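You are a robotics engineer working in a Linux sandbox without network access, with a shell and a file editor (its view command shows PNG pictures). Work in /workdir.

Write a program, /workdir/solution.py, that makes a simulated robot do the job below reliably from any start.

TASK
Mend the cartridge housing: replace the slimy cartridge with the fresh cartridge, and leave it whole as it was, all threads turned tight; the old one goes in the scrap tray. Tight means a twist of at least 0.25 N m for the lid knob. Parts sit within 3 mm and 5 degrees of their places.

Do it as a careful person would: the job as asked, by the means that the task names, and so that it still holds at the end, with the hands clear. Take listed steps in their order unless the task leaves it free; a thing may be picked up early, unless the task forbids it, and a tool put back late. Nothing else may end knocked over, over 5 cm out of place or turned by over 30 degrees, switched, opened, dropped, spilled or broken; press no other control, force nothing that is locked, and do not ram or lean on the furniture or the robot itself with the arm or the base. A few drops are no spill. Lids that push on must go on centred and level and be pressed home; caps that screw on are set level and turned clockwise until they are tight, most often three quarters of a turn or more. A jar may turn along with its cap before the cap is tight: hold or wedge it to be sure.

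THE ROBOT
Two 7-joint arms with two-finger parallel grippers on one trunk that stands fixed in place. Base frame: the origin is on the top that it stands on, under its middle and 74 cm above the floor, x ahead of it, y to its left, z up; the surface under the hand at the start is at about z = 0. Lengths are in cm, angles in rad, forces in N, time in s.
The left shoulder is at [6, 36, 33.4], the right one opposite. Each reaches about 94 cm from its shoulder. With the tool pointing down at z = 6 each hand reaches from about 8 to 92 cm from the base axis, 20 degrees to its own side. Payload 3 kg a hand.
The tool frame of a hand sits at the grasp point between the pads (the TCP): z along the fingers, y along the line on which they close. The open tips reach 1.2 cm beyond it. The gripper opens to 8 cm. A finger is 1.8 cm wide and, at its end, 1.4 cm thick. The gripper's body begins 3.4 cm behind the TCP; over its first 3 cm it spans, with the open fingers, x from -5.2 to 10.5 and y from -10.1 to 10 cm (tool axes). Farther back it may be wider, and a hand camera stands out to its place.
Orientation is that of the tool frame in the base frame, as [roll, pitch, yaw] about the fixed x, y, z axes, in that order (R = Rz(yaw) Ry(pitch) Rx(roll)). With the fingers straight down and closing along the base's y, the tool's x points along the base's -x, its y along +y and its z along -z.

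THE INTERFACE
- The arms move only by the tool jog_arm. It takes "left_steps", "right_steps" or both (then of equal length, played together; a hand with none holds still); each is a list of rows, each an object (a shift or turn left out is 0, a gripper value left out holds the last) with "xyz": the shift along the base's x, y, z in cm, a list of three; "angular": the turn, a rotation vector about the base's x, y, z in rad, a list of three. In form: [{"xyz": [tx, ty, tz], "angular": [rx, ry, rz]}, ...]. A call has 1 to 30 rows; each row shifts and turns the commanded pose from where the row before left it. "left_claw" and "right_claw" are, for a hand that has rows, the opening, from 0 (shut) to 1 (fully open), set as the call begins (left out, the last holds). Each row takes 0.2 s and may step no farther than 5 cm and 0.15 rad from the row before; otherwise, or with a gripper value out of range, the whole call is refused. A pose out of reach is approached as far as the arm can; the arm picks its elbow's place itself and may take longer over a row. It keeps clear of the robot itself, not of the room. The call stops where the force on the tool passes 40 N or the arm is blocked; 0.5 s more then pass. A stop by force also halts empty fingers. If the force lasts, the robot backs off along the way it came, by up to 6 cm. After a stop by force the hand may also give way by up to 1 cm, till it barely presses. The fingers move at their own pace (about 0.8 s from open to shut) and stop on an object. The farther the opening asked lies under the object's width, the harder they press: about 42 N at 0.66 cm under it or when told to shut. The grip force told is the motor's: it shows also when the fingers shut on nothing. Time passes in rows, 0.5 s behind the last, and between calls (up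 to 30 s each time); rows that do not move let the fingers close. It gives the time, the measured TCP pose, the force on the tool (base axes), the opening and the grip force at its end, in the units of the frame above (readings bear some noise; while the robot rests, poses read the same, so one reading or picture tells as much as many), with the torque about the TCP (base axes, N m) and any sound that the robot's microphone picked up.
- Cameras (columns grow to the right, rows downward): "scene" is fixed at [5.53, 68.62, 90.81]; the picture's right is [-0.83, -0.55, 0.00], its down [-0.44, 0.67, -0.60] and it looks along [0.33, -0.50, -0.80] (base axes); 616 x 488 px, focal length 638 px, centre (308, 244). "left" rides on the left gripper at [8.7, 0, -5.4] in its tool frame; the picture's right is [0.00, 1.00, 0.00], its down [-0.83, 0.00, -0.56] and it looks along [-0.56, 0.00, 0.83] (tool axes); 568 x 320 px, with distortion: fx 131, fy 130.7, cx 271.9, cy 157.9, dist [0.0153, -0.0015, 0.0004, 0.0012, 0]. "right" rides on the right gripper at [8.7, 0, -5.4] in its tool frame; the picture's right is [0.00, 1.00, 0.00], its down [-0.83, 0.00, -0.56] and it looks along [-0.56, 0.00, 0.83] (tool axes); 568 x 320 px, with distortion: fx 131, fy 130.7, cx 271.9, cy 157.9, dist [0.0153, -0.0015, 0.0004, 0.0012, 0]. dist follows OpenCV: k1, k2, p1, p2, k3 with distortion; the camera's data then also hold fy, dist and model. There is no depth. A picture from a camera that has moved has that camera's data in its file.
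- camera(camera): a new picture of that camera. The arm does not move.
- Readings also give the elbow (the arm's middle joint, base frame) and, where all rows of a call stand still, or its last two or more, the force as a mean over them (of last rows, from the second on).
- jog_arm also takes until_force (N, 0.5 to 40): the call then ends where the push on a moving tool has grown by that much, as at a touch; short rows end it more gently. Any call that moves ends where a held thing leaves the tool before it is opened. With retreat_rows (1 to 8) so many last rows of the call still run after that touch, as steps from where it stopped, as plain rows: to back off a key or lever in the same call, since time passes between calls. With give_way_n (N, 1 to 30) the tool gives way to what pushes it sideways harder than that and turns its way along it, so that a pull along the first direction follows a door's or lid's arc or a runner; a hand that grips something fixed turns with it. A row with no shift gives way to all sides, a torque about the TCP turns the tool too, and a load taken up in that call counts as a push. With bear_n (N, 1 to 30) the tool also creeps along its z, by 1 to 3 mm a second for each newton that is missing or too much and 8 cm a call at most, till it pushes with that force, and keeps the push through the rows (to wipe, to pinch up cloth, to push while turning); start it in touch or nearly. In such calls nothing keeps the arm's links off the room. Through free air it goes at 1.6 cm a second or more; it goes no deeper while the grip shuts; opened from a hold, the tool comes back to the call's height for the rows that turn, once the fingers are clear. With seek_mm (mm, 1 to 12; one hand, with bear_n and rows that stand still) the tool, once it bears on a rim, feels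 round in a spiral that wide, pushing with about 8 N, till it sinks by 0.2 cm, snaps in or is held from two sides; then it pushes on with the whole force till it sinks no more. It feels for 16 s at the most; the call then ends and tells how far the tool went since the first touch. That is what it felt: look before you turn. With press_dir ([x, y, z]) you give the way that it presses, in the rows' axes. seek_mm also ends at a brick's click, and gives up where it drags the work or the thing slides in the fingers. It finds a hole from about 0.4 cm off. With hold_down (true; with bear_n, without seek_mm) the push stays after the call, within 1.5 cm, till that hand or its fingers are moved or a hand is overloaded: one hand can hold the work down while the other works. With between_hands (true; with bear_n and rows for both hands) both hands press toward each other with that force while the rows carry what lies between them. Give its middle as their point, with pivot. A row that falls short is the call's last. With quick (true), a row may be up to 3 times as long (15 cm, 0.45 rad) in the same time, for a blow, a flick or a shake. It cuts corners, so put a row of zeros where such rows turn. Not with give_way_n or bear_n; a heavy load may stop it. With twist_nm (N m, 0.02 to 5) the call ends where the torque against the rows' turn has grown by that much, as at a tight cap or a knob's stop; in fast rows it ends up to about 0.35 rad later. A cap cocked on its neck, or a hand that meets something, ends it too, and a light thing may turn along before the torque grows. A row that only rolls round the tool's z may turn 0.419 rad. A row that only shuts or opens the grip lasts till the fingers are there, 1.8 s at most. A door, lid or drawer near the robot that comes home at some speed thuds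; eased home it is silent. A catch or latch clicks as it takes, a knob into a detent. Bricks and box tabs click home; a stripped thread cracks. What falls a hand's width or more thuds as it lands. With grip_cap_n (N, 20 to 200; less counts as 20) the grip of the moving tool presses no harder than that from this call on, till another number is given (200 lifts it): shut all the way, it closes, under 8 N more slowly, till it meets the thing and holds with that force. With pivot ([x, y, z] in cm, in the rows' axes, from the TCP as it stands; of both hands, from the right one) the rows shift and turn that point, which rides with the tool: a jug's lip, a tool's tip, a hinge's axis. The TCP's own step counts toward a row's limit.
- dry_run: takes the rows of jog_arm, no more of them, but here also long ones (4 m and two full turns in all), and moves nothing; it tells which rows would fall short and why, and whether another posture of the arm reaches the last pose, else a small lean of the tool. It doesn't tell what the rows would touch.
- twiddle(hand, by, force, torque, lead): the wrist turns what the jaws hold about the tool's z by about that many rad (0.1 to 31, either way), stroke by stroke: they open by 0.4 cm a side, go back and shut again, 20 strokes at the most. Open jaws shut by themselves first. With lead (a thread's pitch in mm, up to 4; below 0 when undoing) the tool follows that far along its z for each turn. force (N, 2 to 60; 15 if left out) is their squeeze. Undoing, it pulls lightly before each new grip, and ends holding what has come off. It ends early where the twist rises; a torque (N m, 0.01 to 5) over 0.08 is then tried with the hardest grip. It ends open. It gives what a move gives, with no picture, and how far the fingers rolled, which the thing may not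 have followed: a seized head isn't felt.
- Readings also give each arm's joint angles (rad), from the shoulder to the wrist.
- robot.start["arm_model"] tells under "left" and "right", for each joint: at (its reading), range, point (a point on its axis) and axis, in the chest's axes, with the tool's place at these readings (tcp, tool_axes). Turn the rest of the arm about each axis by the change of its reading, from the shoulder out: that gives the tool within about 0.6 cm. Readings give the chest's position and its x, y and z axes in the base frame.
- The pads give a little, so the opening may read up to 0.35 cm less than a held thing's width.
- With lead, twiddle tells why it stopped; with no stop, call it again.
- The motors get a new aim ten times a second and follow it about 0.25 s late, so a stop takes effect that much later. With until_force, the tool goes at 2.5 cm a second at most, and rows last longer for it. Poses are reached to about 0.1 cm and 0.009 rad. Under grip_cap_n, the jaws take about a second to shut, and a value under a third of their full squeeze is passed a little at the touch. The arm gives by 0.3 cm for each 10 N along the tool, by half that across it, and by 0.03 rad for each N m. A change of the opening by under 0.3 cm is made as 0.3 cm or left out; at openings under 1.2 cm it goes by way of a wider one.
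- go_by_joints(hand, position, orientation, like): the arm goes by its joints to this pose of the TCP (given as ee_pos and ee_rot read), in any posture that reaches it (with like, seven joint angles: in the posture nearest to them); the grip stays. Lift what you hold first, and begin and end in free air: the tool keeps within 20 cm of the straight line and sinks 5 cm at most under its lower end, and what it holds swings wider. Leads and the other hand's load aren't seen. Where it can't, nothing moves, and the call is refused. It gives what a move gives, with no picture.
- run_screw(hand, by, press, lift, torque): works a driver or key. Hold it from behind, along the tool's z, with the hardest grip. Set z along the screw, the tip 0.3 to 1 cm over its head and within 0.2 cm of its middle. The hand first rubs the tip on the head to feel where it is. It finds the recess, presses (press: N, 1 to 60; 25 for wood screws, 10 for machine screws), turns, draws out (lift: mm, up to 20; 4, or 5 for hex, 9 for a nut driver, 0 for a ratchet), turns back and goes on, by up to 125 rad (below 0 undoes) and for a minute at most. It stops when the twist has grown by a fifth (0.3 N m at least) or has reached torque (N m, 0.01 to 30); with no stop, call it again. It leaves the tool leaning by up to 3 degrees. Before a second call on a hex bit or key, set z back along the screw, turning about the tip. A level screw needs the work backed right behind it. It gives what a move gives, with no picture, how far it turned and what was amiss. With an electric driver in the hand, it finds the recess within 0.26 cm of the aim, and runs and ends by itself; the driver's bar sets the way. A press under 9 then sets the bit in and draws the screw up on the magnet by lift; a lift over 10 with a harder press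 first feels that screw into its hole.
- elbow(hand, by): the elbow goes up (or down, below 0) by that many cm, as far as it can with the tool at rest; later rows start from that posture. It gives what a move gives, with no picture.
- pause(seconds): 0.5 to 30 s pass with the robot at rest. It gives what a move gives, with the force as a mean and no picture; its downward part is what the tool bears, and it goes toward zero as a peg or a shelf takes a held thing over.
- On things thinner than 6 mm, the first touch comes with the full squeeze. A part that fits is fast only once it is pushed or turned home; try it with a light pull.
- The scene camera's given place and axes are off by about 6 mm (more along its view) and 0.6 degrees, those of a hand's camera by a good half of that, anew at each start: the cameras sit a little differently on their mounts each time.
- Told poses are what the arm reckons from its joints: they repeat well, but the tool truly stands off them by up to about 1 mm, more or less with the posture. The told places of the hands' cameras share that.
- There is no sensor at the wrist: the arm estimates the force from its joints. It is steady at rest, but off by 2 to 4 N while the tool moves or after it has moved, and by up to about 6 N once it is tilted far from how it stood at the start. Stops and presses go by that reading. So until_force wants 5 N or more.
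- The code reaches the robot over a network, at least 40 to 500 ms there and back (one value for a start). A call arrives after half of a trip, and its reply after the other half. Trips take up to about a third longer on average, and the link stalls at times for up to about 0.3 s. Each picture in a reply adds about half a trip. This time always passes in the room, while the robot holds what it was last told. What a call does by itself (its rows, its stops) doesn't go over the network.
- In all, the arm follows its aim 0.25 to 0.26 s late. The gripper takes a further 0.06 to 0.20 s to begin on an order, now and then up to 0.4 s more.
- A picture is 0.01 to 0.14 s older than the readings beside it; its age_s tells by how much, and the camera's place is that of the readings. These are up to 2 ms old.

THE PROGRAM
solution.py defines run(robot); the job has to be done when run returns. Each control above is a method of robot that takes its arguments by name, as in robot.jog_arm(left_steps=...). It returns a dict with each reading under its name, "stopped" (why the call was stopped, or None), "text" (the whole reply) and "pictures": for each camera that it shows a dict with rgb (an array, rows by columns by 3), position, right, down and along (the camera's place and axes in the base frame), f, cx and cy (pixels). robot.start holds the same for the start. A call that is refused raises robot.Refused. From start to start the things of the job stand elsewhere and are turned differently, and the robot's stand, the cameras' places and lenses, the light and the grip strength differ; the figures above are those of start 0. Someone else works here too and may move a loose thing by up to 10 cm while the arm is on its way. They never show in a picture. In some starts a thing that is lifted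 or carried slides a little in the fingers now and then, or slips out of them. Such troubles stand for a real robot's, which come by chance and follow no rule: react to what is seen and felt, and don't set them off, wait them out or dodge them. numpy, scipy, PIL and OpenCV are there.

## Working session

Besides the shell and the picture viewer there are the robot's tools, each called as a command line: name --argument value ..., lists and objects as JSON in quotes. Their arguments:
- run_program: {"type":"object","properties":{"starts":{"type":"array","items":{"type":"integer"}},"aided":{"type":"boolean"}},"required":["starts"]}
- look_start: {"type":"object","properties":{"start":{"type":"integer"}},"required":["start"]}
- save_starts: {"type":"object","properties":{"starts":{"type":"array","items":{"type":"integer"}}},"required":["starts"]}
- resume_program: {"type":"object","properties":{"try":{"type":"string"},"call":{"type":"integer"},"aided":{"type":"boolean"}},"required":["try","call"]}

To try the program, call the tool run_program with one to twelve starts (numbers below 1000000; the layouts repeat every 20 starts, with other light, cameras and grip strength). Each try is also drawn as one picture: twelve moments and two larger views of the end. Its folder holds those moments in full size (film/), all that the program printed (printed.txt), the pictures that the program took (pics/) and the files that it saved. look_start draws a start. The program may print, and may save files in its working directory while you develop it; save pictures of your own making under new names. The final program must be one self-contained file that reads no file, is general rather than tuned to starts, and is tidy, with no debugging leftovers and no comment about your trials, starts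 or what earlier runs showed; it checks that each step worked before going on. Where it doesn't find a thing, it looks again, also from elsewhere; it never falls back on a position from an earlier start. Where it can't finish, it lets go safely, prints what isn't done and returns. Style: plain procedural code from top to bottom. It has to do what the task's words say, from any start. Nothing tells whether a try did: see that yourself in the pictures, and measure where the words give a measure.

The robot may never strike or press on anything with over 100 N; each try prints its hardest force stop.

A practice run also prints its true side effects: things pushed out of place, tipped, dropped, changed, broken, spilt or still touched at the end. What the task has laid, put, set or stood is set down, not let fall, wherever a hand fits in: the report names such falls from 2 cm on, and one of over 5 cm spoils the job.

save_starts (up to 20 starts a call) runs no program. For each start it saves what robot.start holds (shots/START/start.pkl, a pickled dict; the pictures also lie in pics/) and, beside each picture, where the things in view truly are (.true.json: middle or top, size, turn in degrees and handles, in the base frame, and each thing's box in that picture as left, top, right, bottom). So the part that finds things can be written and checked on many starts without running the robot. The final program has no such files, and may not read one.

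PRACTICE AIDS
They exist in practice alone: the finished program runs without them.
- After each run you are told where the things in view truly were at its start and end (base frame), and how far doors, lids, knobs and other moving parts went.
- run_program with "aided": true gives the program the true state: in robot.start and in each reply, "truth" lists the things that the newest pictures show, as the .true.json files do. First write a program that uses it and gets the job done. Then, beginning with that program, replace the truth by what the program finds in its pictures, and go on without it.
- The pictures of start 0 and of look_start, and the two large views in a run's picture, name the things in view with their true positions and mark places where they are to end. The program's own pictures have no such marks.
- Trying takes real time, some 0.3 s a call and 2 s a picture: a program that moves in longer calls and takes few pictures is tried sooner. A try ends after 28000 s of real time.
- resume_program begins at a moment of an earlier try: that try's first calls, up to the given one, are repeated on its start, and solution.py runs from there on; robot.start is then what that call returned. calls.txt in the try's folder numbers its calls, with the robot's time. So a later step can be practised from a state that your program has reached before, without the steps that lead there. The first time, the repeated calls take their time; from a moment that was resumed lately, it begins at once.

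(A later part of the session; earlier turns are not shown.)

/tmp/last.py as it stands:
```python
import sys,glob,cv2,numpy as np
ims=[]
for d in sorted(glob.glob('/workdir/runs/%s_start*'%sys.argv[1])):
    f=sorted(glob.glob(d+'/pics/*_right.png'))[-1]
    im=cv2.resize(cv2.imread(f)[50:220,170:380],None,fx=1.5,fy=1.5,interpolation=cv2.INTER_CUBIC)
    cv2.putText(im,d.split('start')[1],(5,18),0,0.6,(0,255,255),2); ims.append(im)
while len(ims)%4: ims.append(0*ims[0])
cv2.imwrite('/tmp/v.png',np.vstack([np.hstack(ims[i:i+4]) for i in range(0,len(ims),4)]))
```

```bash
cd /workdir; python3 /tmp/last.py 080; awk '{printf "%s:%s(%.1f) ", $1, substr($4,1,3), $2-p; p=$2}' runs/080_start348/calls.txt; echo; echo; awk '{printf "%s:%s(%.1f) ", $1, substr($4,1,3), $2-p; p=$2}' runs/067_start328/calls.txt
```

```text
1:jog(3.6) 2:dry(0.4) 3:jog(2.3) 4:cam(0.3) 5:dry(0.3) 6:jog(3.5) 7:cam(0.2) 8:dry(1.1) 9:jog(4.4) 10:cam(0.3) 11:dry(0.4) 12:jog(3.2) 13:cam(0.1) 14:dry(0.5) 15:jog(3.2) 16:cam(0.2) 17:dry(0.5) 18:jog(2.1) 19:cam(0.2) 20:dry(0.4) 21:jog(3.0) 22:jog(2.6) 23:jog(1.3) 24:jog(1.4) 25:twi(39.2) 26:jog(1.3) 27:twi(39.0) 28:jog(1.3) 29:twi(39.0) 30:jog(1.3) 31:twi(20.8) 32:jog(1.9) 33:dry(0.3) 34:jog(4.5) 35:jog(8.9) 36:jog(3.0) 37:jog(1.2) 38:jog(2.3) 39:jog(1.9) 40:dry(0.4) 41:jog(5.7) 42:jog(4.0) 43:cam(0.2) 44:dry(0.5) 45:jog(3.6) 46:cam(0.2) 47:dry(0.5) 48:jog(2.9) 49:jog(3.1) 50:jog(1.3) 51:jog(2.3) 52:dry(0.4) 53:jog(3.5) 54:jog(8.9) 55:jog(3.1) 56:jog(1.4) 57:jog(2.3) 58:jog(1.7) 59:dry(0.5) 60:jog(3.1) 61:jog(2.7) 62:cam(0.2) 63:jog(6.3) 64:dry(0.4) 65:jog(5.2) 66:cam(0.2) 67:dry(0.5) 68:jog(3.1) 69:cam(0.2) 70:dry(0.5) 71:jog(3.1) 72:cam(0.2) 73:dry(0.6) 74:jog(3.3) 75:jog(2.7) 76:cam(0.2) 77:dry(0.6) 78:jog(1.7) 79:cam(0.2) 80:dry(0.6) 81:jog(3.5) 82:jog(2.5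) 83:cam(0.2) 84:dry(0.5) 85:jog(1.9) 86:jog(4.5) 87:jog(1.4) 88:jog(3.1) 89:dry(0.3) 90:jog(4.7) 91:jog(8.7) 92:jog(2.8) 93:jog(1.3) 94:jog(2.3) 95:jog(1.7) 96:dry(0.5) 97:jog(2.3) 98:cam(0.2) 99:dry(0.6) 100:jog(2.1) 101:cam(0.2) 102:jog(4.6) 103:dry(0.4) 104:jog(5.5) 105:jog(2.6) 106:cam(0.2) 107:dry(0.5) 108:jog(3.3) 109:jog(2.3) 110:cam(0.3) 111:dry(0.5) 112:jog(1.9) 113:jog(3.1) 114:jog(1.3) 115:jog(3.8) 116:dry(0.3) 117:jog(5.0) 118:jog(8.1) 119:jog(2.9) 120:jog(1.3) 121:jog(2.1) 122:jog(1.7) 123:dry(0.4) 124:jog(1.9) 125:cam(0.2) 126:dry(0.6) 127:jog(1.8) 128:cam(0.2) 129:dry(0.5) 130:jog(2.9) 131:jog(5.0) 132:cam(0.2) 133:dry(0.6) 134:jog(3.3) 135:jog(5.8) 136:elb(1.5) 137:jog(1.3) 138:jog(2.3) 139:dry(0.3) 140:jog(4.5) 141:jog(3.9) 142:jog(2.6) 143:jog(1.3) 144:jog(2.3) 145:jog(1.7) 146:dry(0.4) 147:jog(2.1) 148:cam(0.2) 149:dry(0.6) 150:jog(1.7) 151:cam(0.2) 152:dry(0.6) 153:jog(2.9) 154:jog(6.2) 155:cam(0.2) 156:dry(0.5) 157:jog(4.1) 158:jog(7.1) 159:jog(1.3) 160:jog(2.3) 161:dry(0.4) 162:jog(4.5) 163:jog(1.3) 164:jog(3.0) 165:jog(1.3) 166:jog(2.5) 167:jog(1.7) 168:dry(0.4) 169:jog(2.0) 170:cam(0.2) 171:dry(0.6) 172:jog(1.7) 173:cam(0.2) 174:dry(0.4) 175:jog(4.2) 176:jog(2.6) 177:jog(1.4) 178:jog(1.3) 179:twi(32.2) 180:jog(1.3) 181:twi(31.3) 182:jog(1.4) 183:twi(40.6) 184:jog(1.3) 185:twi(29.4) 186:twi(13.8) 187:jog(1.8) 188:dry(0.4) 189:jog(2.9) 190:cam(0.2) 191:jog(6.1) 

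1:jog(3.9) 2:dry(0.2) 3:jog(3.7) 4:cam(0.2) 5:dry(0.3) 6:jog(3.5) 7:cam(0.2) 8:dry(1.0) 9:jog(4.5) 10:cam(0.1) 11:dry(0.5) 12:jog(3.1) 13:cam(0.2) 14:dry(0.4) 15:jog(3.1) 16:cam(0.2) 17:dry(0.5) 18:jog(2.1) 19:cam(0.2) 20:dry(0.4) 21:jog(2.9) 22:jog(2.7) 23:jog(1.3) 24:jog(1.3) 25:twi(37.7) 26:jog(1.5) 27:twi(38.0) 28:jog(1.3) 29:twi(37.1) 30:jog(1.2) 31:twi(19.9) 32:jog(1.8) 33:dry(0.3) 34:jog(4.6) 35:jog(8.9) 36:jog(3.0) 37:jog(1.4) 38:jog(2.3) 39:jog(1.6) 40:dry(0.5) 41:jog(5.7) 42:jog(3.9) 43:cam(0.1) 44:dry(0.6) 45:jog(3.5) 46:cam(0.2) 47:dry(0.5) 48:jog(3.1) 49:jog(3.0) 50:jog(1.2) 51:jog(2.3) 52:dry(0.4) 53:jog(3.5) 54:jog(8.8) 55:jog(3.2) 56:jog(1.3) 57:jog(2.3) 58:jog(1.6) 59:dry(0.5) 60:jog(3.1) 61:jog(2.7) 62:cam(0.1) 63:jog(6.3) 64:dry(0.4) 65:jog(5.2) 66:cam(0.2) 67:dry(0.5) 68:jog(3.1) 69:cam(0.2) 70:dry(0.5) 71:jog(3.1) 72:cam(0.2) 73:dry(0.6) 74:jog(3.3) 75:jog(2.6) 76:cam(0.2) 77:dry(0.5) 78:jog(3.5) 79:jog(2.7) 80:cam(0.2) 81:dry(0.5) 82:jog(1.9) 83:jog(4.5) 84:jog(1.3) 85:jog(2.7) 86:dry(0.3) 87:jog(4.7) 88:jog(8.7) 89:jog(2.8) 90:jog(1.3) 91:jog(2.3) 92:jog(1.6) 93:dry(0.5) 94:jog(2.3) 95:cam(0.2) 96:dry(0.6) 97:jog(1.9) 98:cam(0.2) 99:jog(4.1) 100:dry(0.4) 101:jog(5.5) 102:jog(2.6) 103:cam(0.2) 104:dry(0.6) 105:jog(3.2) 106:jog(2.3) 107:cam(0.3) 108:dry(0.5) 109:jog(1.9) 110:jog(3.0) 111:jog(1.3) 112:jog(2.9) 113:dry(0.3) 114:jog(4.9) 115:jog(8.1) 116:jog(3.1) 117:jog(1.3) 118:jog(2.1) 119:jog(1.6) 120:dry(0.4) 121:jog(2.1) 122:cam(0.2) 123:dry(0.7) 124:jog(1.7) 125:cam(0.2) 126:dry(0.5) 127:jog(2.9) 128:jog(4.9) 129:cam(0.2) 130:dry(0.6) 131:jog(3.3) 132:jog(5.7) 133:jog(1.3) 134:jog(2.3) 135:dry(0.3) 136:jog(4.5) 137:jog(3.8) 138:jog(2.7) 139:jog(1.2) 140:jog(2.3) 141:jog(1.7) 142:dry(0.6) 143:jog(2.1) 144:cam(0.2) 145:dry(0.6) 146:jog(1.7) 147:cam(0.2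) 148:dry(0.5) 149:jog(3.0) 150:jog(6.2) 151:cam(0.2) 152:dry(0.5) 153:jog(4.3) 154:jog(7.1) 155:jog(1.3) 156:jog(2.2) 157:dry(0.4) 158:jog(4.4) 159:jog(1.5) 160:jog(2.8) 161:jog(1.2) 162:jog(2.5) 163:jog(1.7) 164:dry(0.4) 165:jog(1.7) 166:cam(0.2) 167:dry(0.6) 168:jog(1.6) 169:cam(0.2) 170:dry(0.5) 171:jog(4.2) 172:jog(2.6) 173:jog(1.3) 174:jog(1.3) 175:twi(30.9) 176:jog(1.3) 177:twi(30.2) 178:jog(1.3) 179:twi(29.6) 180:jog(1.3) 181:twi(36.4) 182:twi(12.8) 183:jog(1.7) 184:dry(0.5) 185:jog(2.9) 186:cam(0.3) 187:jog(6.0) 
```

View /tmp/v.png

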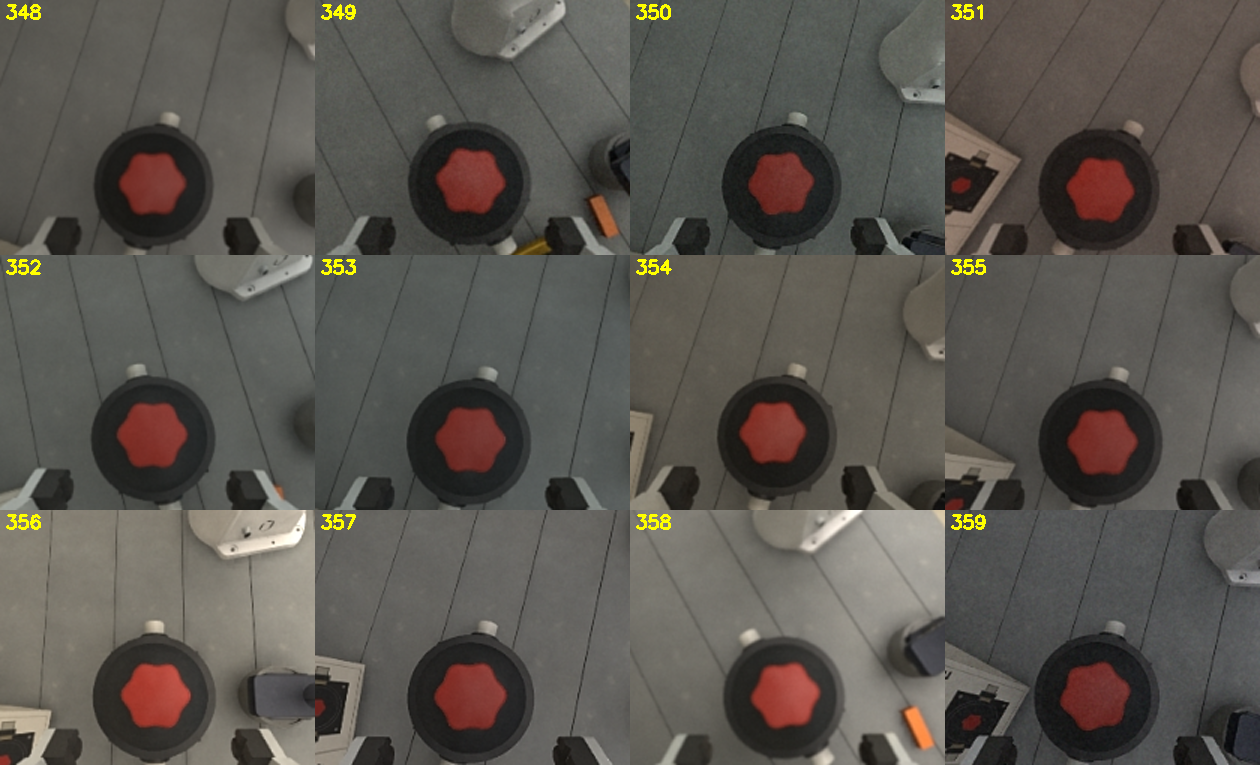

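```bash
cd /workdir; cmp solution.py dev/main.py && cp solution.py dev/final.py; cat > solution.py <<'E'
def run(robot):
    print('\n'.join(l for l in robot.start['text'].split('\n') if not l.startswith(('left', 'chest', 'head'))))
E
```

```text
(no output)
```

resume_program --try "080_start348" --call 55

```text
start 348: the program ran to its end; ended at 242 s after 0 calls; force stops 1, the hardest at 40 N; side effects: cf lid is still touched; picture: runs/081_start348/film.png
truly, at the start (base frame, cm): fresh cartridge middle [17.7, -20.6, 6.3], turned -121.0 degrees; housing lid middle [30.0, 5.0, 15.6], turned -90.0 degrees; lid knob middle [30.0, 5.0, 19.9], turned -90.0 degrees; scrap top [26.0, 32.4, 0.4], turned -92.0 degrees; leaflet middle [49.8, 42.6, 13.3], turned -94.0 degrees; scrap tray middle [26.0, 32.4, 1.5], turned -92.0 degrees
truly, at the end (base frame, cm): fresh cartridge middle [17.7, -20.6, 6.3], turned -121.0 degrees; housing lid middle [50.2, -6.0, 2.9], turned -90.0 degrees; lid knob middle [38.1, -15.5, 1.4], turned -146.0 degrees; slimy cartridge middle [30.0, 5.0, 8.3], turned -90.0 degrees; scrap top [26.0, 32.4, 0.4], turned -92.0 degrees; housing tank middle [30.0, 5.0, 9.9], turned -90.0 degrees
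time: 242.0
right_ee_pos: [50.24, -5.99, 5.3]
right_ee_rot: [-3.136, 0.0, -2.091]
right_contact_force: [0.1, 0.9, -1.2]
right_moment: [0.13, 0.05, 0.05]
right_finger_gap: 4.36
right_grip_force: 42.9
right_joint angles: [0.056, 0.541, 0.489, 2.232, -0.557, 0.482, -0.065]
right_elbow: [28.29, -30.9, 56.7]
right joints allow a turn about the tool's z of: [3.316, -4.014]
stops so far: 1, the hardest at 40 N
stopped in row 12 (right hand): the force on the tool changed by as much as was asked; the commanded pose now lies on the row's line, as far along as the tool got
```

```bash
cd /workdir; cp dev/final.py solution.py; cmp solution.py runs/080_start348/solution.py && echo "final file restored"
```

```text
final file restored
```

```bash
cd /workdir; cat > solution.py <<'E'
def run(robot):
    print('\n'.join(l for l in robot.start['text'].split('\n') if not l.startswith(('left', 'chest', 'head'))))
E
```

```text
(no output)
```

resume_program --try "080_start348" --call 54

```text
start 348: the program ran to its end; ended at 239 s after 0 calls; force stops 1, the hardest at 40 N; side effects: cf lid is still touched; picture: runs/082_start348/film.png
truly, at the start (base frame, cm): fresh cartridge middle [17.7, -20.6, 6.3], turned -121.0 degrees; housing lid middle [30.0, 5.0, 15.6], turned -90.0 degrees; lid knob middle [30.0, 5.0, 19.9], turned -90.0 degrees; scrap top [26.0, 32.4, 0.4], turned -92.0 degrees; leaflet middle [49.8, 42.6, 13.3], turned -94.0 degrees; scrap tray middle [26.0, 32.4, 1.5], turned -92.0 degrees
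truly, at the end (base frame, cm): fresh cartridge middle [17.7, -20.6, 6.3], turned -121.0 degrees; housing lid middle [50.3, -6.1, 5.0], turned -90.0 degrees; lid knob middle [38.1, -15.5, 1.4], turned -146.0 degrees; slimy cartridge middle [30.0, 5.0, 8.3], turned -90.0 degrees; scrap top [26.0, 32.4, 0.4], turned -92.0 degrees; housing tank middle [30.0, 5.0, 9.9], turned -90.0 degrees
time: 238.9
right_ee_pos: [50.33, -6.01, 7.38]
right_ee_rot: [3.14, 0.001, -2.091]
right_contact_force: [0.2, 0.1, -1.9]
right_mean force: [0.13, 0.15, -1.89]
right_moment: [-0.01, -0.02, 0.32]
right_finger_gap: 4.36
right_grip_force: 43.2
right_joint angles: [0.014, 0.496, 0.538, 2.244, -0.508, 0.518, -0.105]
right_elbow: [27.21, -31.5, 57.82]
right joints allow a turn about the tool's z of: [3.316, -3.84]
stops so far: 1, the hardest at 40 N
```

```bash
cd /workdir; cp dev/final.py solution.py; cmp solution.py runs/080_start348/solution.py && echo "final file restored"
```

```text
final file restored
```

```bash
cd /workdir; cat > solution.py <<'E'
def run(robot):
    print('\n'.join(l for l in robot.start['text'].split('\n') if not l.startswith(('left', 'chest', 'head'))))
E
```

```text
(no output)
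```

resume_program --try "080_start348" --call 36

```text
start 348: the program ran to its end; ended at 196 s after 0 calls; force stops 1, the hardest at 40 N; side effects: cf knob is still touched; picture: runs/083_start348/film.png
truly, at the start (base frame, cm): fresh cartridge middle [17.7, -20.6, 6.3], turned -121.0 degrees; housing lid middle [30.0, 5.0, 15.6], turned -90.0 degrees; lid knob middle [30.0, 5.0, 19.9], turned -90.0 degrees; scrap top [26.0, 32.4, 0.4], turned -92.0 degrees; leaflet middle [49.8, 42.6, 13.3], turned -94.0 degrees; scrap tray middle [26.0, 32.4, 1.5], turned -92.0 degrees
truly, at the end (base frame, cm): fresh cartridge middle [17.7, -20.6, 6.3], turned -121.0 degrees; housing lid middle [30.0, 5.0, 15.6], turned -90.0 degrees; lid knob middle [38.1, -15.5, 1.4], turned -146.0 degrees; scrap top [26.0, 32.4, 0.4], turned -92.0 degrees; housing tank middle [30.0, 5.0, 9.9], turned -90.0 degrees
time: 196.0
right_ee_pos: [38.09, -15.5, 1.72]
right_ee_rot: [-3.14, 0.0, -0.45]
right_contact_force: [0.3, -0.7, -0.8]
right_moment: [0.06, -0.15, -0.12]
right_finger_gap: 4.36
right_grip_force: 41.5
right_joint angles: [0.375, 0.36, 0.094, 2.71, -0.422, 0.079, -1.805]
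right_elbow: [23.19, -28.4, 60.1]
right joints allow a turn about the tool's z of: [5.061, -2.443]
stops so far: 1, the hardest at 40 N
stopped in row 12 (right hand): the force on the tool passed its limit at 40 N (the readings are from after the stop); the commanded pose is now the measured one
```

```bash
cd /workdir; cp dev/final.py solution.py; cmp solution.py runs/080_start348/solution.py && echo "final file restored"
```

```text
final file restored
```

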